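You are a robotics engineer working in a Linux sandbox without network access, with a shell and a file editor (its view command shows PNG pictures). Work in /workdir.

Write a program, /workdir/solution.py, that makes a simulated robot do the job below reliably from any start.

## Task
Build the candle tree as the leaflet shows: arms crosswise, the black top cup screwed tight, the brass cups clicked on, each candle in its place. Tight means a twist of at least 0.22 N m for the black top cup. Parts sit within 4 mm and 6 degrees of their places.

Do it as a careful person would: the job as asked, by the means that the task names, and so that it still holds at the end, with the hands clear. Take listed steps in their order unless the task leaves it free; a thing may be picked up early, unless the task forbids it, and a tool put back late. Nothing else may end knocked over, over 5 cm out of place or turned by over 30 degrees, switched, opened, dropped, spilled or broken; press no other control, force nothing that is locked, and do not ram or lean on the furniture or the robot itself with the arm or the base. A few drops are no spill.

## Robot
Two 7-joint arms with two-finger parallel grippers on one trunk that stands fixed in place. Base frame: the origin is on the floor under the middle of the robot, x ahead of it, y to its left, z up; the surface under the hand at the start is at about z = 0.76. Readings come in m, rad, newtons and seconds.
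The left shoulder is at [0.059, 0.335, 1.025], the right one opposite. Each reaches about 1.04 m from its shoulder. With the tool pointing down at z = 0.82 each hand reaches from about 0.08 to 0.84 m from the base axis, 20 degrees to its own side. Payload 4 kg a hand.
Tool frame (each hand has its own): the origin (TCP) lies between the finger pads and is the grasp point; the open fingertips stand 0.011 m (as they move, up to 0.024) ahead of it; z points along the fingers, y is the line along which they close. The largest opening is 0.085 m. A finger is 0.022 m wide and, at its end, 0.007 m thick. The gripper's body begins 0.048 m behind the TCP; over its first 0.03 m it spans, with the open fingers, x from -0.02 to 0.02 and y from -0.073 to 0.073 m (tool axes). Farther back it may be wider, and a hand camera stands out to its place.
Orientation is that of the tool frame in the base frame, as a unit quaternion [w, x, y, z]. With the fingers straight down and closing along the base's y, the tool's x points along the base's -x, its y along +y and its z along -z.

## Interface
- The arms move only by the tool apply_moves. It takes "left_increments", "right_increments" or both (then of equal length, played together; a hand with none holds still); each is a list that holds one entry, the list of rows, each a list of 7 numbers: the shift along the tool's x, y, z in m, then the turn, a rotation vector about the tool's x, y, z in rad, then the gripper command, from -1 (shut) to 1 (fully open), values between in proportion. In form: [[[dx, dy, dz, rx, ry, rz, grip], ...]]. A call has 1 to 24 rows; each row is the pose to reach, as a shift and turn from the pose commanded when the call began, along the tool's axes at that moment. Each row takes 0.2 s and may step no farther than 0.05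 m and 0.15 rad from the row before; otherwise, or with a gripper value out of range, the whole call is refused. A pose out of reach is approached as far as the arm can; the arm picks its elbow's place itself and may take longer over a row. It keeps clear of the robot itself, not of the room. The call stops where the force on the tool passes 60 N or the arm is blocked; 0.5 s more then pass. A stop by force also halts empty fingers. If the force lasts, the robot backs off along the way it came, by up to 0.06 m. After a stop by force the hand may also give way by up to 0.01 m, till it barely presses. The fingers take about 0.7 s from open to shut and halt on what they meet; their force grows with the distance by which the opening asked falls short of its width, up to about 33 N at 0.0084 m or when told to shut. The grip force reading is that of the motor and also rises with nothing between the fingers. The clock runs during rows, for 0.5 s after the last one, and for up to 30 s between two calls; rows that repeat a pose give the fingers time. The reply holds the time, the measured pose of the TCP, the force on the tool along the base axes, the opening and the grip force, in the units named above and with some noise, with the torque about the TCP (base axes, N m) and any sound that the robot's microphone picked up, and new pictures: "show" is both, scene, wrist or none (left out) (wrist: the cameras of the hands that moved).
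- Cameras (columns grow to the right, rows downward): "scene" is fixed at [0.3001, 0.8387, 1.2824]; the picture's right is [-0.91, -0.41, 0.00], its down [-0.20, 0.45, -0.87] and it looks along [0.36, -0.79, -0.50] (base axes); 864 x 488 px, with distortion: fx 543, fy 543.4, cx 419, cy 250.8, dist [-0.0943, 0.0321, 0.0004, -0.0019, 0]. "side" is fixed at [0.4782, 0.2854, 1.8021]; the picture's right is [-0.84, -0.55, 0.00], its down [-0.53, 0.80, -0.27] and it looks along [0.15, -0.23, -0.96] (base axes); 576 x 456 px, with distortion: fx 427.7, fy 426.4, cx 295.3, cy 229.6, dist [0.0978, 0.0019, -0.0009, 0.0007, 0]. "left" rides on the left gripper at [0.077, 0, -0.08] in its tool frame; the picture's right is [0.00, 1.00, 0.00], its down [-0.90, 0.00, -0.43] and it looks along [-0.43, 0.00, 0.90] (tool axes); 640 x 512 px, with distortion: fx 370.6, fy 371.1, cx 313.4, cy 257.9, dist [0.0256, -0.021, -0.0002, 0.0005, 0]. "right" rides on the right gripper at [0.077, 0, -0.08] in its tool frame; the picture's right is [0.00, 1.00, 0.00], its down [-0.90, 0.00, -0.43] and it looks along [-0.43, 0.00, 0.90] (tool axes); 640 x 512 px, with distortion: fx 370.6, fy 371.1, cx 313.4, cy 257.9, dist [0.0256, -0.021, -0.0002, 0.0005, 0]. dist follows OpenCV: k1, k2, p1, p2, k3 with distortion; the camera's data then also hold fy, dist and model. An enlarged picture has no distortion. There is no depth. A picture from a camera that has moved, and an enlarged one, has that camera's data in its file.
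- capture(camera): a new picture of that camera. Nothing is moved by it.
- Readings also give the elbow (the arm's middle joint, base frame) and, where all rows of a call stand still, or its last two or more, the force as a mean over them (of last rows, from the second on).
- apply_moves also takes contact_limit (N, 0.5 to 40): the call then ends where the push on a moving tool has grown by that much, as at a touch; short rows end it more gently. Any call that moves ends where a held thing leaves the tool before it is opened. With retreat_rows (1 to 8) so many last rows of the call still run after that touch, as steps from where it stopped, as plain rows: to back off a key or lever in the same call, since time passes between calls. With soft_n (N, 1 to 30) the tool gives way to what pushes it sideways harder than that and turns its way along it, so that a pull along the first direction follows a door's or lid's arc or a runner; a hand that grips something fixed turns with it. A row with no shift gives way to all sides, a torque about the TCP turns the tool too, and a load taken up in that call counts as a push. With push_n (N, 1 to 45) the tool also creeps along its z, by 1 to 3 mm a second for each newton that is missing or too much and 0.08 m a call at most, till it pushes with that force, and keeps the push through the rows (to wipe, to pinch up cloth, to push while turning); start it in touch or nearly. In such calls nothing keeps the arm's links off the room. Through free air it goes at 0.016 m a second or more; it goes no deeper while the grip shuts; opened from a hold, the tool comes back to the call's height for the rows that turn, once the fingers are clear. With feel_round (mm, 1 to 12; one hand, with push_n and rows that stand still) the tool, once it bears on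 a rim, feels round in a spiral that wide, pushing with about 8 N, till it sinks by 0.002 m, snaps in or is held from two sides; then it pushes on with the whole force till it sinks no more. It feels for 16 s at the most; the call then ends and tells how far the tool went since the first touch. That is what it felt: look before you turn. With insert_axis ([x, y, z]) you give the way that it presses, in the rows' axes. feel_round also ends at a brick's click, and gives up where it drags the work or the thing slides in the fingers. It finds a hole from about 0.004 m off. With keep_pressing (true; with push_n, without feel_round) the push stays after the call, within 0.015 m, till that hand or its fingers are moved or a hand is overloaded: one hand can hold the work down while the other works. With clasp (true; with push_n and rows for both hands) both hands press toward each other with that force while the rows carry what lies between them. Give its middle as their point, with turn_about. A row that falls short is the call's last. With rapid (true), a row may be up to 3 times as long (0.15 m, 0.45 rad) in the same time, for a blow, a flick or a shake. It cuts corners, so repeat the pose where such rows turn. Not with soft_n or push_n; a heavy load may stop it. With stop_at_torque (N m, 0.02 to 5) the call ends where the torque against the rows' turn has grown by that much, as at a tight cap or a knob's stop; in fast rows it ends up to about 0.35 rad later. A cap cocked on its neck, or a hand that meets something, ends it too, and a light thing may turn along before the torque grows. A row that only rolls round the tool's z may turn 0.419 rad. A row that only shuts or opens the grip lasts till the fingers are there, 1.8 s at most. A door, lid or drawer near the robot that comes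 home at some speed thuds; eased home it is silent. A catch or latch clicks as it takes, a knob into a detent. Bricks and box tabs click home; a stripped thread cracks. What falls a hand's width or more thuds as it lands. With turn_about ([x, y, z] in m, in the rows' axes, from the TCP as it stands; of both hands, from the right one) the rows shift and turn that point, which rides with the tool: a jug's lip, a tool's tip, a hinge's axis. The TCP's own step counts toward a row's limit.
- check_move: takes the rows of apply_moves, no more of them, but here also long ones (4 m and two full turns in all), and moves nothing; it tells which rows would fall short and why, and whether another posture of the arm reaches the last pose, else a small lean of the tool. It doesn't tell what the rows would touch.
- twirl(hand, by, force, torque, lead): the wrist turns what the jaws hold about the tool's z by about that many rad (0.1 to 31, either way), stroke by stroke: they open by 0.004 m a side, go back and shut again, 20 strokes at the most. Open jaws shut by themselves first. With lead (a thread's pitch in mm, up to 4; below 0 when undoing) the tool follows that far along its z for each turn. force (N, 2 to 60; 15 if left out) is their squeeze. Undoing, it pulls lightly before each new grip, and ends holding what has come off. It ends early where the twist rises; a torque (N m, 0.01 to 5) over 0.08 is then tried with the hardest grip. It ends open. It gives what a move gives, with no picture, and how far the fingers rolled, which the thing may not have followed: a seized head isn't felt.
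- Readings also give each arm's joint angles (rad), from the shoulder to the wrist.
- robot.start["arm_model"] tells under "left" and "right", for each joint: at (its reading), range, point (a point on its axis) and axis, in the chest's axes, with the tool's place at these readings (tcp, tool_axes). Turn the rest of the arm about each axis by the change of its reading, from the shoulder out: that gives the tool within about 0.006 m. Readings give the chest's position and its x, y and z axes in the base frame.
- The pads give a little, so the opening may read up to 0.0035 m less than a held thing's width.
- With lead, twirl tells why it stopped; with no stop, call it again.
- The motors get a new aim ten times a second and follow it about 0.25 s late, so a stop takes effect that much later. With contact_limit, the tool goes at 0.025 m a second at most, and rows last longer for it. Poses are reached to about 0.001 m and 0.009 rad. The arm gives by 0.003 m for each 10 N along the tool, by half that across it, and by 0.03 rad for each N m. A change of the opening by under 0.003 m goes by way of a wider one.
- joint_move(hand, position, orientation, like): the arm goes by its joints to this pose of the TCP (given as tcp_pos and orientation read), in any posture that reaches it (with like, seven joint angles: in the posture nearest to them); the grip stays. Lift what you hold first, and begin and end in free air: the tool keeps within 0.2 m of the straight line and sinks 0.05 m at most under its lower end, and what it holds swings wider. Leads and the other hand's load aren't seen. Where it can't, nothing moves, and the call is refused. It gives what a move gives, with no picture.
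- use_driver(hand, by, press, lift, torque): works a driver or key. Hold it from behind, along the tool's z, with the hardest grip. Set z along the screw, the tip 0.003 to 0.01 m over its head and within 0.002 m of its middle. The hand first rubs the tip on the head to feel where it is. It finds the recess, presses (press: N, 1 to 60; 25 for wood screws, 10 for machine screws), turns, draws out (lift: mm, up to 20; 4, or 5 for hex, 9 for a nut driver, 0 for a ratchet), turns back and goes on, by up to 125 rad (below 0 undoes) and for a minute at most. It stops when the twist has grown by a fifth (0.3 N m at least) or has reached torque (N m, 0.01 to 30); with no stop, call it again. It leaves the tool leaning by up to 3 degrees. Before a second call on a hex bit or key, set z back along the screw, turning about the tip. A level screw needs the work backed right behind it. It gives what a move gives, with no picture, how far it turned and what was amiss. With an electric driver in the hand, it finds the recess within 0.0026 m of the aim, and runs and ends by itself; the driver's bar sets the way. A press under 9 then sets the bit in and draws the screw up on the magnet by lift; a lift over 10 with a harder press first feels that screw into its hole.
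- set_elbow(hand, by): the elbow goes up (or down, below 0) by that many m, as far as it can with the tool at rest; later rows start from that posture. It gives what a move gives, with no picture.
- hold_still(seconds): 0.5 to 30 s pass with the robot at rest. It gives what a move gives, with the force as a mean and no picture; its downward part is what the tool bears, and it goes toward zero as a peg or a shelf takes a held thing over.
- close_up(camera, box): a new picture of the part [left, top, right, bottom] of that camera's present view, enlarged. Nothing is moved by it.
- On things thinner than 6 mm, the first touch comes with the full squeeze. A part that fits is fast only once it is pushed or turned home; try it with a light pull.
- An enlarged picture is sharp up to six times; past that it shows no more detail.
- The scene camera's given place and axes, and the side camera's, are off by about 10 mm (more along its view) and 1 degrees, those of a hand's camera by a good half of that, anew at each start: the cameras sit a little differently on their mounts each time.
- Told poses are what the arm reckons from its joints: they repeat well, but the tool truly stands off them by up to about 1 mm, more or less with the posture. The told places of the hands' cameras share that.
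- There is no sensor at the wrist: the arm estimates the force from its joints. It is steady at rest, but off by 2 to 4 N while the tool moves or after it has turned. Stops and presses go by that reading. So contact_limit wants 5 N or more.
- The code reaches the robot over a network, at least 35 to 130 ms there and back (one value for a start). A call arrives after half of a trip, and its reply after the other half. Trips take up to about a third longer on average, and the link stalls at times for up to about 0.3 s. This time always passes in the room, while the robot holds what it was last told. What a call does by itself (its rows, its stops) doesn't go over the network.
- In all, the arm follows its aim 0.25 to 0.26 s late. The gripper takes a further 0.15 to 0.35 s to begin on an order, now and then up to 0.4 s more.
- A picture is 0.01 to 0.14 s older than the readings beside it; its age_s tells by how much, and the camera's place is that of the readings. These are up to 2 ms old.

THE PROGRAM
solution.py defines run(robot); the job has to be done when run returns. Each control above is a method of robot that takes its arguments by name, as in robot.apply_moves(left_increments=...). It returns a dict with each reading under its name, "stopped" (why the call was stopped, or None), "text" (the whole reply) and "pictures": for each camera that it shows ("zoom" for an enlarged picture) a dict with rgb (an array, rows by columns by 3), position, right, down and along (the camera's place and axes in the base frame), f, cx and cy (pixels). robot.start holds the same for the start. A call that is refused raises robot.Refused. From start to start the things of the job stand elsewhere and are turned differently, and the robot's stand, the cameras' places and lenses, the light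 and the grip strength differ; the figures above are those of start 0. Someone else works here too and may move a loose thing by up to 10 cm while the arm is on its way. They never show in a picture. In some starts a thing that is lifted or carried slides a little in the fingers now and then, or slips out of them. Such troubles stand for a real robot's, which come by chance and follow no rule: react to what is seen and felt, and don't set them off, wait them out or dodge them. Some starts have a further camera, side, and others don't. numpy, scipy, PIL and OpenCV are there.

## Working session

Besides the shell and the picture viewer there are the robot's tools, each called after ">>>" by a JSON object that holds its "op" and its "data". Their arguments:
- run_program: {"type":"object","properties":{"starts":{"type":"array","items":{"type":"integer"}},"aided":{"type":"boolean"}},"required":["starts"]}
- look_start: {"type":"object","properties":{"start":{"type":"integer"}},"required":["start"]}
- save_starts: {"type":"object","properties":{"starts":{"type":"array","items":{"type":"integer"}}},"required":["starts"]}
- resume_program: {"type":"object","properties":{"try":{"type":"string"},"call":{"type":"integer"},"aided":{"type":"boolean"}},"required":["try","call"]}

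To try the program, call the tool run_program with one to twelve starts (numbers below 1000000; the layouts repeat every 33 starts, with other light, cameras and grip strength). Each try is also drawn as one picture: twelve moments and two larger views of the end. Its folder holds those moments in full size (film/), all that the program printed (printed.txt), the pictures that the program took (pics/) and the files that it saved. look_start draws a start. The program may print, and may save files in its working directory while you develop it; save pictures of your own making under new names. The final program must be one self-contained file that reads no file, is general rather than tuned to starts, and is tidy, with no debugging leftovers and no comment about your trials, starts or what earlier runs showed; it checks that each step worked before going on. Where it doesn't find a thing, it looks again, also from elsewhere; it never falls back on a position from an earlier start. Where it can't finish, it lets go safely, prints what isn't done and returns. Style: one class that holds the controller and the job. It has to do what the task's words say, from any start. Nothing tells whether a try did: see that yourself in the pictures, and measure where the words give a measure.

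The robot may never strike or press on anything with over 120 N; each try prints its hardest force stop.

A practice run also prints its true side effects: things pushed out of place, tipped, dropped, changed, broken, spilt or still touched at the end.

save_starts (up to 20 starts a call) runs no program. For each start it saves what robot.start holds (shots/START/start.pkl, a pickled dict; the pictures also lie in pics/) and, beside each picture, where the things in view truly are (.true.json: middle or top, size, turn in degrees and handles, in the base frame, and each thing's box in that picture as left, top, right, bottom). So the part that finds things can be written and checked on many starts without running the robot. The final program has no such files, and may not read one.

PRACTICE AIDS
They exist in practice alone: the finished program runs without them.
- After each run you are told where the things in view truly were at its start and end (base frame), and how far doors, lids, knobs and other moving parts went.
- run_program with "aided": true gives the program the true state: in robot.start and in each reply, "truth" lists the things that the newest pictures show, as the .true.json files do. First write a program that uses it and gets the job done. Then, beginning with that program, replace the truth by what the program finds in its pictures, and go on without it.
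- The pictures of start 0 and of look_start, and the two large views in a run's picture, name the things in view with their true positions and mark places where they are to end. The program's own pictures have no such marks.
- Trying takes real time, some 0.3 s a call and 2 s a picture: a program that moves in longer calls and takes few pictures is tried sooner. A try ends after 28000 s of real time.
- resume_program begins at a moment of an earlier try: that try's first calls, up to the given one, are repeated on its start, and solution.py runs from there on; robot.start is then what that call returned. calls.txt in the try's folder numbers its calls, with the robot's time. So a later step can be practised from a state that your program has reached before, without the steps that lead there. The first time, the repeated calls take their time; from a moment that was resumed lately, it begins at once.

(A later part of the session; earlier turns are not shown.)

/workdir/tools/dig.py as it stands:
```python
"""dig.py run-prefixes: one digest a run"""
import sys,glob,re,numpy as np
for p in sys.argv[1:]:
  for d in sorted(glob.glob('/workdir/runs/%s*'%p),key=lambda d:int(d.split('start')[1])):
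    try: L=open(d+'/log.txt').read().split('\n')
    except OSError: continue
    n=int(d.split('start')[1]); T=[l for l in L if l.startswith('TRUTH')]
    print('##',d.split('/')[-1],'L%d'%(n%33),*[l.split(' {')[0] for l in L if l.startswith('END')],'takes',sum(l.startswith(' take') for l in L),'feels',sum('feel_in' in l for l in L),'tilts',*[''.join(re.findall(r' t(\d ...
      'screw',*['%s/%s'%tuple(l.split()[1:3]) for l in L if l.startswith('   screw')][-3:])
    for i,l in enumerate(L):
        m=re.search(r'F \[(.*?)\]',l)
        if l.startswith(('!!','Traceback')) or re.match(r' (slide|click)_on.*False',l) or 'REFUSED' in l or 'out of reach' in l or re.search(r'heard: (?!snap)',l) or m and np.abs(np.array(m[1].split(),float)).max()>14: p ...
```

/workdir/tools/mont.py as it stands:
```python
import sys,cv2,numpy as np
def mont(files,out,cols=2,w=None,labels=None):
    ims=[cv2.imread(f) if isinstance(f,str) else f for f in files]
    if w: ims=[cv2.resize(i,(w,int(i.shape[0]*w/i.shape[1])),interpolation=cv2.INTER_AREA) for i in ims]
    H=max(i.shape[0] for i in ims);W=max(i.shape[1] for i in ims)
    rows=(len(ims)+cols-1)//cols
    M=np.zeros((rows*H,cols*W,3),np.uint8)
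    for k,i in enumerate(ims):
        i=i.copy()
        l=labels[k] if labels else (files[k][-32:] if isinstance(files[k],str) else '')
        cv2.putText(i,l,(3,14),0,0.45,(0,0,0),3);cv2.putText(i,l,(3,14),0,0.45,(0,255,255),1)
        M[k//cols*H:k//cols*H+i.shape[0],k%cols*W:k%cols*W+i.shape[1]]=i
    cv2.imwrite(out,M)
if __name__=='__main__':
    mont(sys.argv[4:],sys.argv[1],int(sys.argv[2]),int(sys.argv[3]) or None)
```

>>> {"op": "run_program", "data": {"starts": [82,91,96,81,89,90,92,93,98,69,84,80], "aided": true}}

```text
start 82: the program ran to its end; ended at 1043 s after 609 calls; force stops 0; side effects: none; picture: runs/027_start82/film.png
truly, at the start (base frame, m): candle tree base middle [0.577, 0.103, 0.831], turned -164.0 degrees; wide green bead middle [0.652, -0.025, 0.775], turned 25.0 degrees; round red bead middle [0.448, 0.134, 0.778], turned -16.0 degrees; slim white bead middle [0.722, 0.243, 0.772], turned -111.0 degrees; long wooden arm middle [0.567, 0.5, 0.778], turned -44.0 degrees; short wooden arm middle [0.483, 0.341, 0.778], turned 172.0 degrees; green taper candle middle [0.77, -0.127, 0.77], turned -90.0 degrees; green taper candle middle [0.569, -0.183, 0.807], turned -45.0 degrees; white taper candle middle [0.6, -0.093, 0.807], turned 49.0 degrees; white taper candle middle [0.636, -0.179, 0.807], turned -140.0 degrees; red taper candle middle [0.773, -0.158, 0.77], turned 90.0 degrees; black top cup middle [0.505, -0.027, 0.775], turned 4.0 degrees; brass candle cup middle [0.503, -0.186, 0.784], turned -154.0 degrees; brass candle cup middle [0.477, -0.288, 0.784], turned 17.0 degrees; brass candle cup middle [0.611, -0.31, 0.775], turned 66.0 degrees; brass candle cup middle [0.62, -0.248, 0.784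], turned -90.0 degrees
truly, at the end (base frame, m): candle tree base middle [0.577, 0.102, 0.831], turned -172.0 degrees; wide green bead middle [0.577, 0.102, 0.797], turned 50.0 degrees; round red bead middle [0.577, 0.101, 0.84], turned 3.0 degrees; slim white bead middle [0.577, 0.103, 0.881], turned -162.0 degrees; long wooden arm middle [0.577, 0.102, 0.821], turned 8.0 degrees; short wooden arm middle [0.577, 0.102, 0.867], turned 97.0 degrees; green taper candle middle [0.481, 0.088, 0.872], turned 28.0 degrees; green taper candle middle [0.674, 0.115, 0.872], turned -27.0 degrees; white taper candle middle [0.57, 0.161, 0.918], turned 75.0 degrees; white taper candle middle [0.585, 0.042, 0.918], turned -112.0 degrees; red taper candle middle [0.577, 0.102, 0.944], turned -95.0 degrees; black top cup middle [0.577, 0.102, 0.909], turned -25.0 degrees; brass candle cup middle [0.57, 0.161, 0.883], turned 173.0 degrees; brass candle cup middle [0.674, 0.116, 0.837], turned -10.0 degrees; brass candle cup middle [0.585, 0.042, 0.883], turned 103.0 degrees; brass candle cup middle [0.48, 0.088, 0.837], turned -76.0 degrees
Setback: the red candle isn't where it was seen.
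The candle tree is built.

start 91: the program ran to its end; ended at 947 s after 574 calls; force stops 0; side effects: none; picture: runs/027_start91/film.png
truly, at the start (base frame, m): candle tree base middle [0.719, -0.062, 0.831], turned -101.0 degrees; wide green bead middle [0.76, 0.069, 0.775], turned -168.0 degrees; round red bead middle [0.565, -0.073, 0.778], turned 104.0 degrees; slim white bead middle [0.627, 0.2, 0.782], turned -6.0 degrees; long wooden arm middle [0.59, 0.359, 0.775], turned 166.0 degrees; short wooden arm middle [0.566, 0.146, 0.774], turned -76.0 degrees; green taper candle middle [0.67, -0.211, 0.807], turned 176.0 degrees; green taper candle middle [0.795, -0.362, 0.811], turned -90.0 degrees; white taper candle middle [0.591, -0.237, 0.807], turned 52.0 degrees; white taper candle middle [0.644, -0.308, 0.807], turned 147.0 degrees; red taper candle middle [0.846, -0.151, 0.77], turned -5.0 degrees; black top cup middle [0.534, -0.285, 0.775], turned 131.0 degrees; brass candle cup middle [0.675, -0.443, 0.775], turned -59.0 degrees; brass candle cup middle [0.578, -0.146, 0.775], turned -38.0 degrees; brass candle cup middle [0.733, -0.263, 0.784], turned 43.0 degrees; brass candle cup middle [0.746, -0.372, 0.784], turned -8.0 degrees
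truly, at the end (base frame, m): candle tree base middle [0.723, -0.063, 0.831], turned -113.0 degrees; wide green bead middle [0.724, -0.063, 0.797], turned -178.0 degrees; round red bead middle [0.723, -0.063, 0.84], turned 106.0 degrees; slim white bead middle [0.723, -0.063, 0.881], turned -25.0 degrees; long wooden arm middle [0.723, -0.063, 0.821], turned 67.0 degrees; short wooden arm middle [0.723, -0.063, 0.867], turned -24.0 degrees; green taper candle middle [0.684, -0.153, 0.873], turned 166.0 degrees; green taper candle middle [0.762, 0.027, 0.872], turned -66.0 degrees; white taper candle middle [0.668, -0.039, 0.918], turned 65.0 degrees; white taper candle middle [0.778, -0.086, 0.918], turned -179.0 degrees; red taper candle middle [0.723, -0.062, 0.944], turned -124.0 degrees; black top cup middle [0.723, -0.063, 0.909], turned 116.0 degrees; brass candle cup middle [0.778, -0.087, 0.883], turned -28.0 degrees; brass candle cup middle [0.762, 0.027, 0.837], turned -2.0 degrees; brass candle cup middle [0.684, -0.153, 0.838], turned 56.0 degrees; brass candle cup middle [0.668, -0.038, 0.883], turned -28.0 degrees
The candle tree is built.

start 96: the program ran to its end; ended at 1005 s after 590 calls; force stops 0; side effects: none; picture: runs/027_start96/film.png
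truly, at the start (base frame, m): candle tree base middle [0.645, 0.015, 0.831], turned -90.0 degrees; wide green bead middle [0.474, 0.289, 0.784], turned -132.0 degrees; round red bead middle [0.53, 0.015, 0.778], turned 48.0 degrees; slim white bead middle [0.445, 0.218, 0.772], turned 105.0 degrees; long wooden arm middle [0.586, 0.424, 0.78], turned -140.0 degrees; short wooden arm middle [0.594, 0.324, 0.786], turned 11.0 degrees; green taper candle middle [0.587, -0.373, 0.788], turned -179.0 degrees; green taper candle middle [0.774, -0.271, 0.77], turned 90.0 degrees; white taper candle middle [0.645, -0.299, 0.807], turned 38.0 degrees; white taper candle middle [0.661, -0.194, 0.807], turned 7.0 degrees; red taper candle middle [0.78, -0.167, 0.77], turned 90.0 degrees; black top cup middle [0.585, -0.407, 0.775], turned -149.0 degrees; brass candle cup middle [0.509, -0.058, 0.775], turned 78.0 degrees; brass candle cup middle [0.454, -0.269, 0.775], turned 111.0 degrees; brass candle cup middle [0.585, 0.131, 0.775], turned 18.0 degrees; brass candle cup middle [0.452, 0.024, 0.775], turned 61.0 degrees
truly, at the end (base frame, m): candle tree base middle [0.644, 0.015, 0.831], turned -97.0 degrees; wide green bead middle [0.644, 0.015, 0.797], turned -167.0 degrees; round red bead middle [0.645, 0.016, 0.84], turned 50.0 degrees; slim white bead middle [0.645, 0.016, 0.881], turned 153.0 degrees; long wooden arm middle [0.644, 0.015, 0.821], turned 82.0 degrees; short wooden arm middle [0.644, 0.015, 0.867], turned -8.0 degrees; green taper candle middle [0.657, 0.112, 0.872], turned -82.0 degrees; green taper candle middle [0.63, -0.079, 0.872], turned 117.0 degrees; white taper candle middle [0.704, 0.007, 0.919], turned 65.0 degrees; white taper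 candle middle [0.585, 0.023, 0.919], turned 25.0 degrees; red taper candle middle [0.644, 0.015, 0.944], turned 106.0 degrees; black top cup middle [0.644, 0.015, 0.909], turned -137.0 degrees; brass candle cup middle [0.631, -0.081, 0.837], turned 82.0 degrees; brass candle cup middle [0.704, 0.007, 0.884], turned 139.0 degrees; brass candle cup middle [0.657, 0.112, 0.837], turned 19.0 degrees; brass candle cup middle [0.585, 0.024, 0.884], turned 63.0 degrees
The candle tree is built.

start 81: the program ran to its end; ended at 918 s after 521 calls; force stops 0; side effects: none; picture: runs/027_start81/film.png
truly, at the start (base frame, m): candle tree base middle [0.564, 0.131, 0.831], turned -35.0 degrees; wide green bead middle [0.623, 0.518, 0.775], turned 80.0 degrees; round red bead middle [0.441, 0.307, 0.778], turned -46.0 degrees; slim white bead middle [0.714, 0.336, 0.782], turned -36.0 degrees; long wooden arm middle [0.605, 0.423, 0.786], turned 0.0 degrees; short wooden arm middle [0.583, 0.361, 0.786], turned -8.0 degrees; green taper candle middle [0.695, -0.104, 0.811], turned -90.0 degrees; green taper candle middle [0.576, -0.155, 0.807], turned 93.0 degrees; white taper candle middle [0.71, 0.01, 0.77], turned 1.0 degrees; white taper candle middle [0.557, -0.056, 0.807], turned 174.0 degrees; red taper candle middle [0.618, -0.028, 0.798], turned -33.0 degrees; black top cup middle [0.432, -0.135, 0.776], turned 93.0 degrees; brass candle cup middle [0.447, -0.013, 0.775], turned 47.0 degrees; brass candle cup middle [0.61, -0.099, 0.784], turned 99.0 degrees; brass candle cup middle [0.437, -0.222, 0.775], turned 118.0 degrees; brass candle cup middle [0.581, -0.304, 0.775], turned -65.0 degrees
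truly, at the end (base frame, m): candle tree base middle [0.56, 0.129, 0.831], turned -41.0 degrees; wide green bead middle [0.56, 0.128, 0.797], turned 36.0 degrees; round red bead middle [0.561, 0.129, 0.84], turned -71.0 degrees; slim white bead middle [0.56, 0.128, 0.881], turned -40.0 degrees; long wooden arm middle [0.56, 0.129, 0.821], turned -40.0 degrees; short wooden arm middle [0.56, 0.128, 0.867], turned 50.0 degrees; green taper candle middle [0.485, 0.192, 0.872], turned -60.0 degrees; green taper candle middle [0.635, 0.066, 0.873], turned 117.0 degrees; white taper candle middle [0.521, 0.083, 0.918], turned -69.0 degrees; white taper candle middle [0.599, 0.174, 0.919], turned -161.0 degrees; red taper candle middle [0.559, 0.128, 0.944], turned -52.0 degrees; black top cup middle [0.56, 0.129, 0.909], turned -69.0 degrees; brass candle cup middle [0.485, 0.192, 0.837], turned 58.0 degrees; brass candle cup middle [0.521, 0.082, 0.883], turned 66.0 degrees; brass candle cup middle [0.598, 0.174, 0.884], turned 115.0 degrees; brass candle cup middle [0.635, 0.066, 0.838], turned -43.0 degrees
The candle tree is built.

start 89: the program ran to its end; ended at 886 s after 518 calls; force stops 0; side effects: none; picture: runs/027_start89/film.png
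truly, at the start (base frame, m): candle tree base middle [0.647, 0.008, 0.831], turned 177.0 degrees; wide green bead middle [0.546, 0.173, 0.78], turned -115.0 degrees; round red bead middle [0.763, 0.053, 0.778], turned -117.0 degrees; slim white bead middle [0.804, 0.271, 0.782], turned -108.0 degrees; long wooden arm middle [0.71, 0.421, 0.774], turned -44.0 degrees; short wooden arm middle [0.691, 0.281, 0.786], turned -2.0 degrees; green taper candle middle [0.575, -0.095, 0.77], turned -179.0 degrees; green taper candle middle [0.804, -0.314, 0.811], turned -89.0 degrees; white taper candle middle [0.674, -0.391, 0.77], turned -179.0 degrees; white taper candle middle [0.615, -0.255, 0.807], turned -83.0 degrees; red taper candle middle [0.667, -0.2, 0.807], turned 125.0 degrees; black top cup middle [0.692, -0.13, 0.775], turned -146.0 degrees; brass candle cup middle [0.74, -0.239, 0.784], turned 81.0 degrees; brass candle cup middle [0.553, -0.261, 0.775], turned 67.0 degrees; brass candle cup middle [0.527, 0.026, 0.775], turned -122.0 degrees; brass candle cup middle [0.587, -0.392, 0.775], turned -173.0 degrees
truly, at the end (base frame, m): candle tree base middle [0.647, 0.008, 0.831], turned 172.0 degrees; wide green bead middle [0.648, 0.009, 0.797], turned -109.0 degrees; round red bead middle [0.648, 0.008, 0.84], turned -89.0 degrees; slim white bead middle [0.648, 0.008, 0.881], turned -172.0 degrees; long wooden arm middle [0.648, 0.008, 0.821], turned -98.0 degrees; short wooden arm middle [0.648, 0.008, 0.867], turned -8.0 degrees; green taper candle middle [0.635, -0.088, 0.873], turned -166.0 degrees; green taper candle middle [0.661, 0.106, 0.872], turned -39.0 degrees; white taper candle middle [0.588, 0.016, 0.918], turned 15.0 degrees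; white taper candle middle [0.707, -0.001, 0.918], turned -59.0 degrees; red taper candle middle [0.647, 0.008, 0.944], turned 149.0 degrees; black top cup middle [0.647, 0.008, 0.909], turned 152.0 degrees; brass candle cup middle [0.588, 0.016, 0.883], turned 111.0 degrees; brass candle cup middle [0.661, 0.105, 0.837], turned 66.0 degrees; brass candle cup middle [0.707, -0.001, 0.883], turned -129.0 degrees; brass candle cup middle [0.634, -0.089, 0.838], turned -150.0 degrees
The candle tree is built.

start 90: the program ran to its end; ended at 1789 s after 928 calls; force stops 0; side effects: none; picture: runs/027_start90/film.png
truly, at the start (base frame, m): candle tree base middle [0.614, 0.071, 0.831], turned 35.0 degrees; wide green bead middle [0.576, 0.267, 0.784], turned 170.0 degrees; round red bead middle [0.453, 0.119, 0.778], turned -1.0 degrees; slim white bead middle [0.71, 0.406, 0.782], turned -38.0 degrees; long wooden arm middle [0.581, 0.456, 0.775], turned 38.0 degrees; short wooden arm middle [0.623, 0.338, 0.786], turned 1.0 degrees; green taper candle middle [0.685, -0.04, 0.77], turned -180.0 degrees; green taper candle middle [0.514, -0.24, 0.807], turned -95.0 degrees; white taper candle middle [0.648, -0.237, 0.807], turned 4.0 degrees; white taper candle middle [0.531, -0.037, 0.77], turned -1.0 degrees; red taper candle middle [0.486, -0.181, 0.807], turned -105.0 degrees; black top cup middle [0.479, -0.339, 0.775], turned 69.0 degrees; brass candle cup middle [0.589, -0.068, 0.775], turned 105.0 degrees; brass candle cup middle [0.469, -0.001, 0.775], turned 103.0 degrees; brass candle cup middle [0.469, -0.07, 0.777], turned -76.0 degrees; brass candle cup middle [0.553, -0.34, 0.775], turned 103.0 degrees
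truly, at the end (base frame, m): candle tree base middle [0.614, 0.067, 0.831], turned 28.0 degrees; wide green bead middle [0.614, 0.067, 0.797], turned 147.0 degrees; round red bead middle [0.615, 0.067, 0.84], turned -42.0 degrees; slim white bead middle [0.614, 0.066, 0.881], turned -81.0 degrees; long wooden arm middle [0.614, 0.067, 0.821], turned -63.0 degrees; short wooden arm middle [0.614, 0.067, 0.867], turned 27.0 degrees; green taper candle middle [0.659, -0.019, 0.873], turned 109.0 degrees; green taper candle middle [0.569, 0.153, 0.872], turned -63.0 degrees; white taper candle middle [0.667, 0.094, 0.919], turned 26.0 degrees; white taper candle middle [0.578, -0.209, 0.779], turned 0.0 degrees; red taper candle middle [0.614, 0.067, 0.944], turned -83.0 degrees; black top cup middle [0.614, 0.067, 0.909], turned 66.0 degrees; brass candle cup middle [0.56, 0.039, 0.884], turned 112.0 degrees; brass candle cup middle [0.667, 0.094, 0.884], turned 154.0 degrees; brass candle cup middle [0.659, -0.02, 0.838], turned -73.0 degrees; brass candle cup middle [0.569, 0.154, 0.837], turned 80.0 degrees
Setback: the green bead isn't where it was seen.
Setback: the white candle isn't where it was seen.
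Setback: the white candle isn't where it was seen.
Setback: the white candle isn't where it was seen.
Setback: the white candle isn't where it was seen.
Setback: the white candle isn't where it was seen.
Setback: the white candle isn't where it was seen.
Setback: the white candle isn't where it was seen.
Setback: the white candle isn't where it was seen.
Not fitted: white candle.

start 92: the program ran to its end; ended at 1103 s after 625 calls; force stops 0; side effects: none; picture: runs/027_start92/film.png
truly, at the start (base frame, m): candle tree base middle [0.482, -0.005, 0.831], turned 9.0 degrees; wide green bead middle [0.391, 0.263, 0.775], turned 142.0 degrees; round red bead middle [0.481, 0.118, 0.778], turned -111.0 degrees; slim white bead middle [0.401, 0.2, 0.772], turned -94.0 degrees; long wooden arm middle [0.571, 0.408, 0.773], turned 13.0 degrees; short wooden arm middle [0.563, 0.22, 0.778], turned 77.0 degrees; green taper candle middle [0.608, -0.195, 0.807], turned -159.0 degrees; green taper candle middle [0.571, -0.1, 0.77], turned 175.0 degrees; white taper candle middle [0.509, -0.297, 0.807], turned 154.0 degrees; white taper candle middle [0.367, -0.191, 0.77], turned -90.0 degrees; red taper candle middle [0.645, -0.24, 0.811], turned -90.0 degrees; black top cup middle [0.521, -0.396, 0.775], turned 47.0 degrees; brass candle cup middle [0.419, -0.384, 0.775], turned -8.0 degrees; brass candle cup middle [0.47, -0.156, 0.784], turned -47.0 degrees; brass candle cup middle [0.606, -0.086, 0.775], turned -100.0 degrees; brass candle cup middle [0.533, -0.206, 0.784], turned 92.0 degrees
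truly, at the end (base frame, m): candle tree base middle [0.486, -0.003, 0.831], turned -6.0 degrees; wide green bead middle [0.486, -0.004, 0.797], turned 99.0 degrees; round red bead middle [0.485, -0.004, 0.84], turned -115.0 degrees; slim white bead middle [0.486, -0.004, 0.881], turned 121.0 degrees; long wooden arm middle [0.485, -0.004, 0.821], turned -6.0 degrees; short wooden arm middle [0.485, -0.004, 0.867], turned 84.0 degrees; green taper candle middle [0.583, -0.015, 0.872], turned -143.0 degrees; green taper candle middle [0.389, 0.007, 0.872], turned 63.0 degrees; white taper candle middle [0.492, 0.056, 0.918], turned -171.0 degrees; white taper candle middle [0.48, -0.062, 0.918], turned -135.0 degrees; red taper candle middle [0.486, -0.004, 0.944], turned -62.0 degrees; black top cup middle [0.486, -0.003, 0.909], turned 48.0 degrees; brass candle cup middle [0.492, 0.056, 0.883], turned 7.0 degrees; brass candle cup middle [0.583, -0.014, 0.837], turned -28.0 degrees; brass candle cup middle [0.388, 0.007, 0.837], turned 161.0 degrees; brass candle cup middle [0.479, -0.063, 0.883], turned -176.0 degrees
Setback: the fingers didn't get hold of the long arm.
The candle tree is built.

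start 93: the program ran to its end; ended at 827 s after 505 calls; force stops 0; side effects: none; picture: runs/027_start93/film.png
truly, at the start (base frame, m): candle tree base middle [0.63, -0.017, 0.831], turned 142.0 degrees; wide green bead middle [0.483, -0.004, 0.775], turned 136.0 degrees; round red bead middle [0.559, 0.137, 0.787], turned 33.0 degrees; slim white bead middle [0.598, 0.213, 0.782], turned -27.0 degrees; long wooden arm middle [0.661, 0.266, 0.784], turned -4.0 degrees; short wooden arm middle [0.595, 0.353, 0.769], turned -10.0 degrees; green taper candle middle [0.637, -0.293, 0.807], turned 83.0 degrees; green taper candle middle [0.528, -0.278, 0.807], turned 159.0 degrees; white taper candle middle [0.541, -0.348, 0.807], turned -112.0 degrees; white taper candle middle [0.452, -0.298, 0.798], turned -162.0 degrees; red taper candle middle [0.667, -0.143, 0.77], turned 0.0 degrees; black top cup middle [0.555, -0.168, 0.775], turned -38.0 degrees; brass candle cup middle [0.478, -0.382, 0.784], turned -48.0 degrees; brass candle cup middle [0.562, -0.475, 0.775], turned -94.0 degrees; brass candle cup middle [0.58, -0.286, 0.784], turned 175.0 degrees; brass candle cup middle [0.456, -0.182, 0.775], turned -85.0 degrees
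truly, at the end (base frame, m): candle tree base middle [0.625, -0.021, 0.831], turned 125.0 degrees; wide green bead middle [0.626, -0.021, 0.797], turned 112.0 degrees; round red bead middle [0.626, -0.02, 0.84], turned -6.0 degrees; slim white bead middle [0.625, -0.021, 0.881], turned -78.0 degrees; long wooden arm middle [0.625, -0.02, 0.821], turned 34.0 degrees; short wooden arm middle [0.625, -0.02, 0.867], turned -56.0 degrees; green taper candle middle [0.707, 0.034, 0.872], turned 111.0 degrees; green taper candle middle [0.544, -0.075, 0.873], turned 168.0 degrees; white taper candle middle [0.659, -0.07, 0.919], turned -104.0 degrees; white taper candle middle [0.592, 0.03, 0.918], turned -133.0 degrees; red taper candle middle [0.625, -0.02, 0.944], turned -120.0 degrees; black top cup middle [0.625, -0.021, 0.909], turned -93.0 degrees; brass candle cup middle [0.592, 0.029, 0.883], turned -132.0 degrees; brass candle cup middle [0.659, -0.07, 0.884], turned -28.0 degrees; brass candle cup middle [0.544, -0.075, 0.838], turned -166.0 degrees; brass candle cup middle [0.707, 0.035, 0.837], turned -62.0 degrees
The candle tree is built.

start 98: the program ran to its end; ended at 1066 s after 605 calls; force stops 0; side effects: none; picture: runs/027_start98/film.png
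truly, at the start (base frame, m): candle tree base middle [0.592, 0.046, 0.831], turned -96.0 degrees; wide green bead middle [0.418, 0.215, 0.784], turned 3.0 degrees; round red bead middle [0.432, 0.058, 0.778], turned -42.0 degrees; slim white bead middle [0.605, 0.141, 0.772], turned 171.0 degrees; long wooden arm middle [0.479, 0.302, 0.784], turned 19.0 degrees; short wooden arm middle [0.605, 0.412, 0.769], turned -25.0 degrees; green taper candle middle [0.727, -0.225, 0.77], turned 90.0 degrees; green taper candle middle [0.599, -0.202, 0.807], turned 146.0 degrees; white taper candle middle [0.645, -0.168, 0.811], turned -90.0 degrees; white taper candle middle [0.365, -0.225, 0.77], turned 90.0 degrees; red taper candle middle [0.555, -0.092, 0.77], turned 180.0 degrees; black top cup middle [0.499, -0.373, 0.775], turned 141.0 degrees; brass candle cup middle [0.516, -0.216, 0.784], turned 43.0 degrees; brass candle cup middle [0.5, -0.298, 0.784], turned 105.0 degrees; brass candle cup middle [0.57, -0.438, 0.775], turned 73.0 degrees; brass candle cup middle [0.474, -0.085, 0.775], turned 162.0 degrees
truly, at the end (base frame, m): candle tree base middle [0.591, 0.044, 0.831], turned -109.0 degrees; wide green bead middle [0.591, 0.043, 0.797], turned -28.0 degrees; round red bead middle [0.592, 0.045, 0.84], turned -34.0 degrees; slim white bead middle [0.591, 0.045, 0.881], turned 108.0 degrees; long wooden arm middle [0.591, 0.044, 0.821], turned -19.0 degrees; short wooden arm middle [0.591, 0.044, 0.867], turned -109.0 degrees; green taper candle middle [0.501, 0.077, 0.872], turned 74.0 degrees; green taper candle middle [0.683, 0.013, 0.873], turned 150.0 degrees; white taper candle middle [0.611, 0.101, 0.918], turned -72.0 degrees; white taper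 candle middle [0.572, -0.011, 0.918], turned -141.0 degrees; red taper candle middle [0.592, 0.044, 0.944], turned 138.0 degrees; black top cup middle [0.591, 0.044, 0.909], turned 160.0 degrees; brass candle cup middle [0.572, -0.012, 0.883], turned 104.0 degrees; brass candle cup middle [0.611, 0.101, 0.883], turned 100.0 degrees; brass candle cup middle [0.684, 0.012, 0.838], turned 133.0 degrees; brass candle cup middle [0.499, 0.077, 0.837], turned -170.0 degrees
The candle tree is built.

start 69: the program ran to its end; ended at 876 s after 511 calls; force stops 0; side effects: none; picture: runs/027_start69/film.png
truly, at the start (base frame, m): candle tree base middle [0.721, 0.211, 0.831], turned 98.0 degrees; wide green bead middle [0.666, 0.359, 0.784], turned 1.0 degrees; round red bead middle [0.613, 0.587, 0.778], turned -44.0 degrees; slim white bead middle [0.756, 0.371, 0.782], turned -73.0 degrees; long wooden arm middle [0.541, 0.352, 0.769], turned 92.0 degrees; short wooden arm middle [0.713, 0.446, 0.786], turned 2.0 degrees; green taper candle middle [0.661, -0.229, 0.77], turned 163.0 degrees; green taper candle middle [0.6, -0.237, 0.77], turned -4.0 degrees; white taper candle middle [0.616, -0.117, 0.807], turned -158.0 degrees; white taper candle middle [0.625, 0.06, 0.77], turned -179.0 degrees; red taper candle middle [0.738, -0.156, 0.807], turned -169.0 degrees; black top cup middle [0.738, -0.093, 0.784], turned 89.0 degrees; brass candle cup middle [0.577, 0.008, 0.784], turned -118.0 degrees; brass candle cup middle [0.688, -0.257, 0.775], turned 171.0 degrees; brass candle cup middle [0.557, 0.138, 0.775], turned 98.0 degrees; brass candle cup middle [0.544, -0.088, 0.775], turned 130.0 degrees
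truly, at the end (base frame, m): candle tree base middle [0.719, 0.21, 0.831], turned 92.0 degrees; wide green bead middle [0.719, 0.21, 0.797], turned -29.0 degrees; round red bead middle [0.719, 0.21, 0.84], turned -80.0 degrees; slim white bead middle [0.719, 0.211, 0.881], turned -92.0 degrees; long wooden arm middle [0.719, 0.21, 0.821], turned -89.0 degrees; short wooden arm middle [0.719, 0.21, 0.867], turned 1.0 degrees; green taper candle middle [0.718, 0.308, 0.872], turned -12.0 degrees; green taper candle middle [0.723, 0.113, 0.872], turned 77.0 degrees; white taper candle middle [0.779, 0.212, 0.919], turned -125.0 degrees; white taper candle middle [0.659, 0.206, 0.918], turned -170.0 degrees; red taper candle middle [0.719, 0.211, 0.944], turned -142.0 degrees; black top cup middle [0.719, 0.21, 0.909], turned 118.0 degrees; brass candle cup middle [0.779, 0.211, 0.884], turned -93.0 degrees; brass candle cup middle [0.659, 0.208, 0.883], turned -160.0 degrees; brass candle cup middle [0.717, 0.308, 0.838], turned 117.0 degrees; brass candle cup middle [0.722, 0.112, 0.837], turned 151.0 degrees
The candle tree is built.

start 84: the program ran to its end; ended at 928 s after 566 calls; force stops 0; side effects: none; picture: runs/027_start84/film.png
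truly, at the start (base frame, m): candle tree base middle [0.745, 0.115, 0.831], turned -90.0 degrees; wide green bead middle [0.607, 0.027, 0.775], turned 13.0 degrees; round red bead middle [0.573, 0.093, 0.778], turned 88.0 degrees; slim white bead middle [0.627, 0.294, 0.782], turned -176.0 degrees; long wooden arm middle [0.734, 0.315, 0.782], turned 83.0 degrees; short wooden arm middle [0.744, 0.52, 0.769], turned -7.0 degrees; green taper candle middle [0.734, -0.145, 0.807], turned -150.0 degrees; green taper candle middle [0.598, -0.081, 0.807], turned -155.0 degrees; white taper candle middle [0.812, -0.026, 0.798], turned 19.0 degrees; white taper candle middle [0.644, -0.137, 0.807], turned -163.0 degrees; red taper candle middle [0.669, -0.199, 0.807], turned -36.0 degrees; black top cup middle [0.682, -0.082, 0.784], turned -87.0 degrees; brass candle cup middle [0.678, 0.004, 0.775], turned -117.0 degrees; brass candle cup middle [0.743, -0.009, 0.775], turned 90.0 degrees; brass candle cup middle [0.617, 0.168, 0.775], turned 173.0 degrees; brass candle cup middle [0.737, -0.209, 0.784], turned -125.0 degrees
truly, at the end (base frame, m): candle tree base middle [0.747, 0.11, 0.831], turned -107.0 degrees; wide green bead middle [0.747, 0.111, 0.797], turned -3.0 degrees; round red bead middle [0.746, 0.11, 0.84], turned 60.0 degrees; slim white bead middle [0.747, 0.11, 0.881], turned 155.0 degrees; long wooden arm middle [0.747, 0.11, 0.821], turned -104.0 degrees; short wooden arm middle [0.747, 0.11, 0.867], turned -14.0 degrees; green taper candle middle [0.725, 0.016, 0.872], turned -136.0 degrees; green taper candle middle [0.77, 0.205, 0.872], turned -133.0 degrees; white taper candle middle [0.688, 0.124, 0.918], turned 26.0 degrees; white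 taper candle middle [0.805, 0.095, 0.918], turned -136.0 degrees; red taper candle middle [0.747, 0.111, 0.944], turned -10.0 degrees; black top cup middle [0.747, 0.11, 0.909], turned -55.0 degrees; brass candle cup middle [0.805, 0.096, 0.883], turned -132.0 degrees; brass candle cup middle [0.689, 0.125, 0.883], turned 90.0 degrees; brass candle cup middle [0.77, 0.205, 0.837], turned -158.0 degrees; brass candle cup middle [0.724, 0.015, 0.837], turned -158.0 degrees
Setback: the brass cup isn't where it was seen.
The candle tree is built.

start 80: the program ran to its end; ended at 1020 s after 577 calls; force stops 0; side effects: none; picture: runs/027_start80/film.png
truly, at the start (base frame, m): candle tree base middle [0.577, 0.19, 0.831], turned -16.0 degrees; wide green bead middle [0.505, 0.423, 0.78], turned 9.0 degrees; round red bead middle [0.693, 0.588, 0.778], turned 95.0 degrees; slim white bead middle [0.808, 0.315, 0.772], turned 53.0 degrees; long wooden arm middle [0.647, 0.489, 0.786], turned 3.0 degrees; short wooden arm middle [0.65, 0.434, 0.786], turned 3.0 degrees; green taper candle middle [0.676, -0.18, 0.807], turned -85.0 degrees; green taper candle middle [0.603, -0.085, 0.807], turned 141.0 degrees; white taper candle middle [0.824, 0.024, 0.77], turned 91.0 degrees; white taper candle middle [0.745, -0.126, 0.811], turned -90.0 degrees; red taper candle middle [0.745, -0.09, 0.811], turned -90.0 degrees; black top cup middle [0.671, -0.286, 0.775], turned -176.0 degrees; brass candle cup middle [0.54, -0.076, 0.784], turned 178.0 degrees; brass candle cup middle [0.553, 0.054, 0.775], turned 76.0 degrees; brass candle cup middle [0.711, 0.06, 0.775], turned -65.0 degrees; brass candle cup middle [0.501, -0.21, 0.775],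 turned 126.0 degrees
truly, at the end (base frame, m): candle tree base middle [0.576, 0.192, 0.831], turned -24.0 degrees; wide green bead middle [0.575, 0.192, 0.797], turned 42.0 degrees; round red bead middle [0.576, 0.193, 0.84], turned 78.0 degrees; slim white bead middle [0.576, 0.193, 0.881], turned -69.0 degrees; long wooden arm middle [0.576, 0.192, 0.821], turned -25.0 degrees; short wooden arm middle [0.576, 0.192, 0.867], turned -115.0 degrees; green taper candle middle [0.487, 0.232, 0.872], turned -52.0 degrees; green taper candle middle [0.665, 0.152, 0.872], turned 163.0 degrees; white taper candle middle [0.551, 0.137, 0.918], turned 65.0 degrees; white taper candle middle [0.6, 0.247, 0.918], turned -89.0 degrees; red taper candle middle [0.576, 0.192, 0.944], turned -58.0 degrees; black top cup middle [0.576, 0.192, 0.909], turned -165.0 degrees; brass candle cup middle [0.487, 0.233, 0.837], turned -136.0 degrees; brass candle cup middle [0.551, 0.137, 0.883], turned 91.0 degrees; brass candle cup middle [0.665, 0.152, 0.837], turned -31.0 degrees; brass candle cup middle [0.601, 0.246, 0.883], turned 115.0 degrees
Setback: the brass cup isn't where it was seen.
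The candle tree is built.
```

```bash
cd /workdir; python tools/dig.py 027 | cut -c1-190; grep -h "   height" runs/027*/log.txt | awk '{printf "%s:%.2f(%s) ", $2,$3-$4,$5} END{print ""}'; grep -E "^ take white c|^ survey|!!|fit (examine|sight) white c" runs/027_start90/log.txt | cut -c1-200 | tail -n +4 | head -32
```

```text
## 027_start69 L3 END #511 876s real 1882s cpu 67s takes 15 feels 0 tilts 000002204000422 screw 26.208/0.001 26.545/0.076 26.882/0.105
    605 !! 510 The candle tree is built.
## 027_start80 L14 END #577 1020s real 2058s cpu 77s takes 17 feels 0 tilts 00180000010000100 screw 25.036/0.002 25.386/0.014 25.735/0.142
    354 !! 311 Setback: the brass cup isn't where it was seen.
    661 !! 576 The candle tree is built.
## 027_start81 L15 END #521 917s real 1815s cpu 66s takes 16 feels 0 tilts 000000100000001 screw 26.145/0.002 26.485/0.017 26.825/0.094
    615 !! 520 The candle tree is built.
## 027_start82 L16 END #609 1043s real 2028s cpu 87s takes 17 feels 0 tilts 00180000000000000 screw 25.778/0.012 26.138/0.008 26.498/0.142
    521 !! 450 Setback: the red candle isn't where it was seen.
    694 !! 608 The candle tree is built.
## 027_start84 L18 END #566 928s real 1979s cpu 71s takes 17 feels 0 tilts 000002000000002 screw 25.429/0.018 25.735/0.018 26.04/0.169
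    421 !! 357 Setback: the brass cup isn't where it was seen.
    664 !! 565 The candle tree is built.
## 027_start89 L23 END #518 886s real 1783s cpu 64s takes 16 feels 0 tilts 000001100000101 screw 26.498/0.001 26.825/0.078 27.153/0.09
    615 !! 517 The candle tree is built.
## 027_start90 L24 END #928 1789s real 2865s cpu 188s takes 25 feels 1 tilts 00000210000021 screw 25.418/0.001 25.778/0.009 26.138/0.13
    30 !! 40 Setback: the green bead isn't where it was seen.
    633 !! 553 Setback: the white candle isn't where it was seen.
    681 !! 606 Setback: the white candle isn't where it was seen.
    729 !! 659 Setback: the white candle isn't where it was seen.
    777 !! 712 Setback: the white candle isn't where it was seen.
    825 !! 765 Setback: the white candle isn't where it was seen.
    873 !! 818 Setback: the white candle isn't where it was seen.
    921 !! 871 Setback: the white candle isn't where it was seen.
    969 !! 924 Setback: the white candle isn't where it was seen.
    973 !! 927 Not fitted: white candle.
## 027_start91 L25 END #574 947s real 1890s cpu 66s takes 18 feels 0 tilts 000000000000000 screw 25.735/0.068 26.04/0.068 26.345/0.199
    678 !! 573 The candle tree is built.
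## 027_start92 L26 END #625 1103s real 2064s cpu 94s takes 18 feels 0 tilts 00180001101000111 screw 26.145/0.025 26.485/0.067 26.825/0.229
    69 !! 74 Setback: the fingers didn't get hold of the long arm.
    681 #601 1062s r travel 14 [292.3 -17.1 923.1] F [ 0.5 1.4 -2.2] Tz -0.13 w20.4 right hand out of reach, approached as far as the arm can: row 9 (row 9: the arm would meet th
    713 !! 624 The candle tree is built.
## 027_start93 L27 END #505 826s real 1719s cpu 68s takes 16 feels 0 tilts 000000000000000 screw 25.844/0.006 26.171/0.077 26.498/0.288
    63 #69 149s l travel 21 [648.9 -61.1 951.9] F [0.4 1.8 0. ] Tz -0.09 w27.9 left hand out of reach, approached as far as the arm can: row 18 (row 18: joint 4 at its end (1 is
    602 !! 504 The candle tree is built.
## 027_start96 L30 END #590 1005s real 2026s cpu 86s takes 18 feels 1 tilts 00180000300003000 screw 26.171/0.004 26.498/0.004 26.825/0.102
    689 !! 589 The candle tree is built.
## 027_start98 L32 END #605 1066s real 2237s cpu 92s takes 17 feels 0 tilts 00180003101001013 screw 31.669/0.071 32.018/0.073 32.367/0.096
    718 !! 604 The candle tree is built.
24.862:0.88(inf) 26.882:0.59(inf) 23.291:0.86(inf) 25.735:0.18(inf) 25.124:0.39(inf) 26.825:0.35(inf) 24.338:0.68(inf) 26.498:0.30(inf) 23.291:0.34(inf) 25.124:-0.22(inf) 26.04:0.30(inf) 24.862:0.37(inf) 27.153:0.04(inf) 24.338:0.24(inf) 26.138:0.77(inf) 23.291:-0.30(inf) 25.124:0.04(inf) 26.345:-0.04(inf) 25.124:0.46(inf) 26.825:0.31(inf) 24.862:1.23(inf) 26.498:0.12(inf) 24.862:0.98(inf) 26.825:0.64(inf) 23.291:0.85(inf) 26.433:0.37(inf) 29.574:0.15(0.529) 32.367:0.38(-0.137) 
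 take white candle [648.4 -236.8 807.2] lean 0 right cost 0.4 tilt 0.30 [-3.8 0.0 57.9] twist 0.2>0.1 to [666.6 94.5 880.5]
   #445 fit sight white candle q0.91 moved [-0.3 0.0 0.1] [ 0.1 -0.   0.1] err [0.1 0.2 0.3] tilt 0/0
   #447 fit sight white candle q0.88 moved [-0.1 0.1 -0.1] [ 0.1 -0.1 -0.1] err [0.0 0.3 0.1] tilt 0/0
   #462 fit sight white candle q0.67 moved [-0.4 -0.3 0.6] [-0.1  0.2 -0.7] err [-0.2 0.3 -0.6] tilt 0/0
   #524 fit examine white candle q0.96 moved [-0.0 -0.0 0.0] [-0.  -1.4 -0. ] err [-1.0 0.7 -0.0] tilt 90/90
 take white candle [530.0 -36.3 770.2] lean 90 right cost 2.0 tilt 2.40 [-18.1 -1.6 28.1] twist 1.0>1.3 to [578.0 -246.2 779.2]
   #527 fit sight white candle q0.95 moved [0.4 -0.2 0.1] [ 0.4 -0.6 -0.2] err [-0.5 0.5 0.3] tilt 90/90
   #529 fit sight white candle q0.77 moved [0.1 0.1 -0.0] [0.2 0.1 0. ] err [-0.4 0.6 0.2] tilt 90/90
   #546 fit examine white candle q0.95 moved [-0.0 0.0 0.1] [-0.  2. -0.] err [1.6 0.2 1.1] tilt 90/90
 take white candle [579.6 -208.8 779.2] lean 90 right cost 1.9 tilt 1.00 [-18.7 0.0 54.1] twist 1.3>0.4 to [560.1 39.2 880.1]
   #551 fit sight white candle q0.91 moved [-1.3 0.9 -0.1] [ 0.  0. -0.] err [0.3 1.2 0.1] tilt 90/90
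   #553 fit sight white candle q0.63 moved [-0.2 -0.2 -0.5] [-0.1  0.2  0. ] err [0.1 1.0 -0.3] tilt 90/90
!! 553 Setback: the white candle isn't where it was seen.
   #587 fit sight white candle q0.13 moved [2.1 -1.9 0.2] [-1.   0.6  0.1] err [-103.3 -57.7 -0.7] tilt 1/0
   #589 fit sight white candle q0.10 moved [0.8 0.6 -0.0] [ 1.5 -1.1  0.1] err [-104.6 -55.2 -0.9] tilt 2/0
   #591 fit sight white candle q0.12 moved [-2.6 3.6 0.1] [ 2.1 -0.9  0.1] err [-108.0 -52.2 -0.7] tilt 2/0
 survey [0.97, 0.94] white candle [ 0.578 -0.209  0.779] 90 r0.37;
   #599 fit examine white candle q0.95 moved [-0.0 0.0 0.1] [-0.   0.5 -0. ] err [1.4 0.4 1.2] tilt 90/90
 take white candle [579.4 -208.6 779.2] lean 90 right cost 1.9 tilt 1.00 [-18.7 0.0 54.1] twist 1.3>0.4 to [561.6 38.2 880.0]
   #604 fit sight white candle q0.91 moved [-1.1 1.1 -0.2] [ 0.2 -0.  -0.1] err [0.3 1.5 -0.0] tilt 90/90
   #606 fit sight white candle q0.63 moved [-0.2 -0.1 -0.5] [-0.   0.3 -0. ] err [0.1 1.4 -0.3] tilt 90/90
!! 606 Setback: the white candle isn't where it was seen.
   #640 fit sight white candle q0.14 moved [0.2 -0.5 -0.0] [ 1.3 -3.2 -0. ] err [-105.4 -55.2 -0.9] tilt 3/0
   #642 fit sight white candle q0.10 moved [-0.1 0.2 -0.1] [ 3.2 -1.1  0. ] err [-105.7 -54.6 -1.0] tilt 3/0
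   #644 fit sight white candle q0.13 moved [-0.8 3.6 0.2] [ 0.4  0.9 -0. ] err [-106.5 -51.2 -0.7] tilt 1/0
 survey [0.97, 0.94] white candle [ 0.579 -0.208  0.779] 90 r0.15;
   #652 fit examine white candle q0.96 moved [-0.1 0.0 0.1] [ 0.  -1.9  0. ] err [1.2 0.1 1.0] tilt 90/90
 take white candle [579.2 -208.9 779.2] lean 90 right cost 1.9 tilt 1.00 [-18.7 0.0 54.1] twist 1.3>0.4 to [561.4 39.2 880.0]
   #657 fit sight white candle q0.89 moved [-0.9 1.5 -0.4] [ 0.2 -0.   0.1] err [0.3 1.6 -0.2] tilt 90/90
   #659 fit sight white candle q0.59 moved [-0.4 -0.3 -0.5] [-0.2  0.2 -0. ] err [-0.1 1.3 -0.3] tilt 90/90
!! 659 Setback: the white candle isn't where it was seen.
   #693 fit sight white candle q0.14 moved [1.1 -0.6 0.1] [ 0.9 -3.3 -0.1] err [-105.1 -55.1 -0.8] tilt 3/0
```

```bash
cd /workdir && sed -n 606,633p runs/027_start90/log.txt | sed -E 's/ Tz \S+//; s/q \[.*\]//; s/stopped in row/ST/; s/the force on the tool changed.*//' | cut -c1-170;  echo; grep -n -B22 -A1 "!! 450" runs/027_start82/log.txt | sed -E 's/ Tz \S+//; s/q \[.*\]//; s/stopped in row/ST/; s/the force on the tool changed.*//' | cut -c1-170; grep -B8 -A6 "^ roll_out" runs/027_start82/log.txt | sed -E 's/ Tz \S+//; s/q \[.*\]//' | cut -c1-170; python tools/mont.py v/m.png 4 420 runs/027_start90/f0551* runs/027_start90/f0553* runs/027_start92/f007[0-3]*
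```

```text
   sight cover 0.71
      #530 910s r settle 2 [532.3 -46.8 788.1] F [-0.5  0.5  0.1] w26.7
      #531 912s r set_fingers 3 [532.3 -46.8 788.1] F [-0.4  0.6  0.1] w20.3
      #532 915s r travel 12 [579.5 -218.0 819.3] F [-1.   2.2  0.8] w20.3 
   #533 fit look_in_hand white candle q0.86 moved [0.7 0.0 -0.2] [-0.2 -0.   0.1] err [-0.0 0.4 0.9] tilt 90/90
      #534 916s r settle 2 [579.7 -218.4 807.9] F [-1.8  2.6  0.9] w20.3
      #535 918s r lower 7 [579.5 -218.5 797.3] F [ 1.6  1.  -1. ] w20.3
      #536 919s r set_fingers 3 [579.6 -218.6 795.9] F [ 2.  -0.2 -1.3] w26.7
      #537 921s r rise 4 [579.1 -218.5 837.2] F [ 1.9 -1.  -1.3] w26.7
== #537 921s real 1798s filled 14
      #538 925s r travel 19 [515.4 -569.7 1075.0] F [ 3.7 -0.1 -1.4] w26.7 
      #539 930s r unwind 0 [514.5 -569.5 1075.8] F [ 2.2  0.2 -1.8] w26.7
      #540 933s l travel 14 [564.9 189.3 1030.5] F [-2.2 -0.6  0.4] w85.3 
      #541 936s l travel 13 [602.5 -95.3 926.0] F [-2.1 -2.2  0.2] w85.3 
      #543 939s l travel 12 [493.3 -118.3 855.8] F [-1.1 -1.1 -0.7] w85.3 
      #545 942s l travel 12 [468.5 -224.5 855.4] F [-0.4 -1.1  0.1] w85.3 
   #546 fit examine white candle q0.95 moved [-0.0 0.0 0.1] [-0.  2. -0.] err [1.6 0.2 1.1] tilt 90/90
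== #546 942s real 1828s filled 14
      #547 946s l travel 13 [492.1 191.9 995.3] F [ 0.1 -2.4 -0.6] w85.3 
      #548 949s l travel 13 [513.9 569.6 1077.1] F [-0.1 -1.4  0.3] w85.3 
 take white candle [579.6 -208.8 779.2] lean 90 right cost 1.9 tilt 1.00 [-18.7 0.0 54.1] twist 1.3>0.4 to [560.1 39.2 880.1]
      #550 954s r travel 19 [579.7 -192.3 838.2] F [ 3.  -1.4 -3.6] w33.9 
   #551 fit sight white candle q0.91 moved [-1.3 0.9 -0.1] [ 0.  0. -0.] err [0.3 1.2 0.1] tilt 90/90
   sight cover 0.69
      #552 957s r take 3 [578.5 -192.1 798.6] F [-1.9  0.9  1. ] w33.9
   #553 fit sight white candle q0.63 moved [-0.2 -0.2 -0.5] [-0.1  0.2  0. ] err [0.1 1.0 -0.3] tilt 90/90
   sight cover -0.01
!! 553 Setback: the white candle isn't where it was seen.

499-      #426 704s l travel 19 [514.9 568.8 1075.4] F [ 0.3 -0.7  0.9] w34.0 
500-      #427 708s r travel 13 [615.4 -292.7 969.0] F [ 0.5 -0.1 -0.6] w84.8 
501-      #428 711s r travel 12 [690.2 -84.9 846.5] F [1.  0.7 0.9] w84.8 
502-      #430 714s r travel 12 [654.4 -187.0 883.6] F [ 0.8  1.6 -0.8] w84.8 
503-      #432 717s r travel 12 [733.9 -260.7 846.5] F [ 2.4  0.3 -0.4] w84.8 
504-   #433 fit examine red candle q0.89 moved [0.0 0.0 -0.1] [6.8 0.  0. ] err [-0.4 0.3 -0.0] tilt 90/90
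505-== #433 717s real 1497s filled 12
506-      #434 721s r travel 12 [685.0 -57.0 846.7] F [ 1.   1.  -0.7] w84.8 
507-      #436 724s r travel 12 [653.3 -161.1 865.2] F [ 0.9 -1.3  0.9] w84.8 
508-      #438 727s r travel 12 [736.1 -231.6 846.5] F [ 1.2  1.3 -0.2] w84.8 
509-   #439 fit examine green candle q0.83 moved [-0.1 -0.0 0.1] [ 7.7 -0.1  0. ] err [-0.1 0.6 -0.3] tilt 90/90
510-      #440 732s r travel 12 [775.7 -157.3 817.7] F [ 2.2  0.8 -1.3] w0.0 
511-      #441 733s r settle 2 [775.7 -157.4 817.8] F [ 2.   0.9 -1.4] w0.0
512-      #442 736s r roll_out 12 [775.1 -165.5 801.9] F [-1.1  1.3  0.7] w0.0
513-      #443 738s r roll_out 11 [775.5 -184.3 805.2] F [1.1 2.7 3.4] w0.0
514-      #444 740s r rise 3 [775.9 -186.2 832.3] F [ 1.  -1.6 -0.9] w0.0
515- roll_out red candle True
516-== #444 740s real 1531s filled 12
517-      #445 743s r travel 12 [691.4 -97.4 847.0] F [ 1.4 -0.3  0.4] w85.2 
518-      #447 746s r travel 12 [634.5 -203.0 893.2] F [ 1.1 -2.5 -0.4] w85.2 
519-      #449 749s r travel 12 [731.7 -273.6 846.2] F [ 0.1 -0.3  1.6] w85.2 
520-   #450 fit examine red candle q0.28 moved [0.5 0.4 1.5] [ 9.   4.4 -2.3] err [-6.2 24.3 -0.6] tilt 90/90
521:!! 450 Setback: the red candle isn't where it was seen.
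522-      #451 753s r travel 19 [514.2 -569.8 1074.4] F [ 0.8 -1.4 -0.6] w85.2 
      #436 724s r travel 12 [653.3 -161.1 865.2] F [ 0.9 -1.3  0.9] w84.8 
      #438 727s r travel 12 [736.1 -231.6 846.5] F [ 1.2  1.3 -0.2] w84.8 
   #439 fit examine green candle q0.83 moved [-0.1 -0.0 0.1] [ 7.7 -0.1  0. ] err [-0.1 0.6 -0.3] tilt 90/90
      #440 732s r travel 12 [775.7 -157.3 817.7] F [ 2.2  0.8 -1.3] w0.0 
      #441 733s r settle 2 [775.7 -157.4 817.8] F [ 2.   0.9 -1.4] w0.0
      #442 736s r roll_out 12 [775.1 -165.5 801.9] F [-1.1  1.3  0.7] w0.0
      #443 738s r roll_out 11 [775.5 -184.3 805.2] F [1.1 2.7 3.4] w0.0
      #444 740s r rise 3 [775.9 -186.2 832.3] F [ 1.  -1.6 -0.9] w0.0
 roll_out red candle True
== #444 740s real 1531s filled 12
      #445 743s r travel 12 [691.4 -97.4 847.0] F [ 1.4 -0.3  0.4] w85.2 
      #447 746s r travel 12 [634.5 -203.0 893.2] F [ 1.1 -2.5 -0.4] w85.2 
      #449 749s r travel 12 [731.7 -273.6 846.2] F [ 0.1 -0.3  1.6] w85.2 
   #450 fit examine red candle q0.28 moved [0.5 0.4 1.5] [ 9.   4.4 -2.3] err [-6.2 24.3 -0.6] tilt 90/90
!! 450 Setback: the red candle isn't where it was seen.
```

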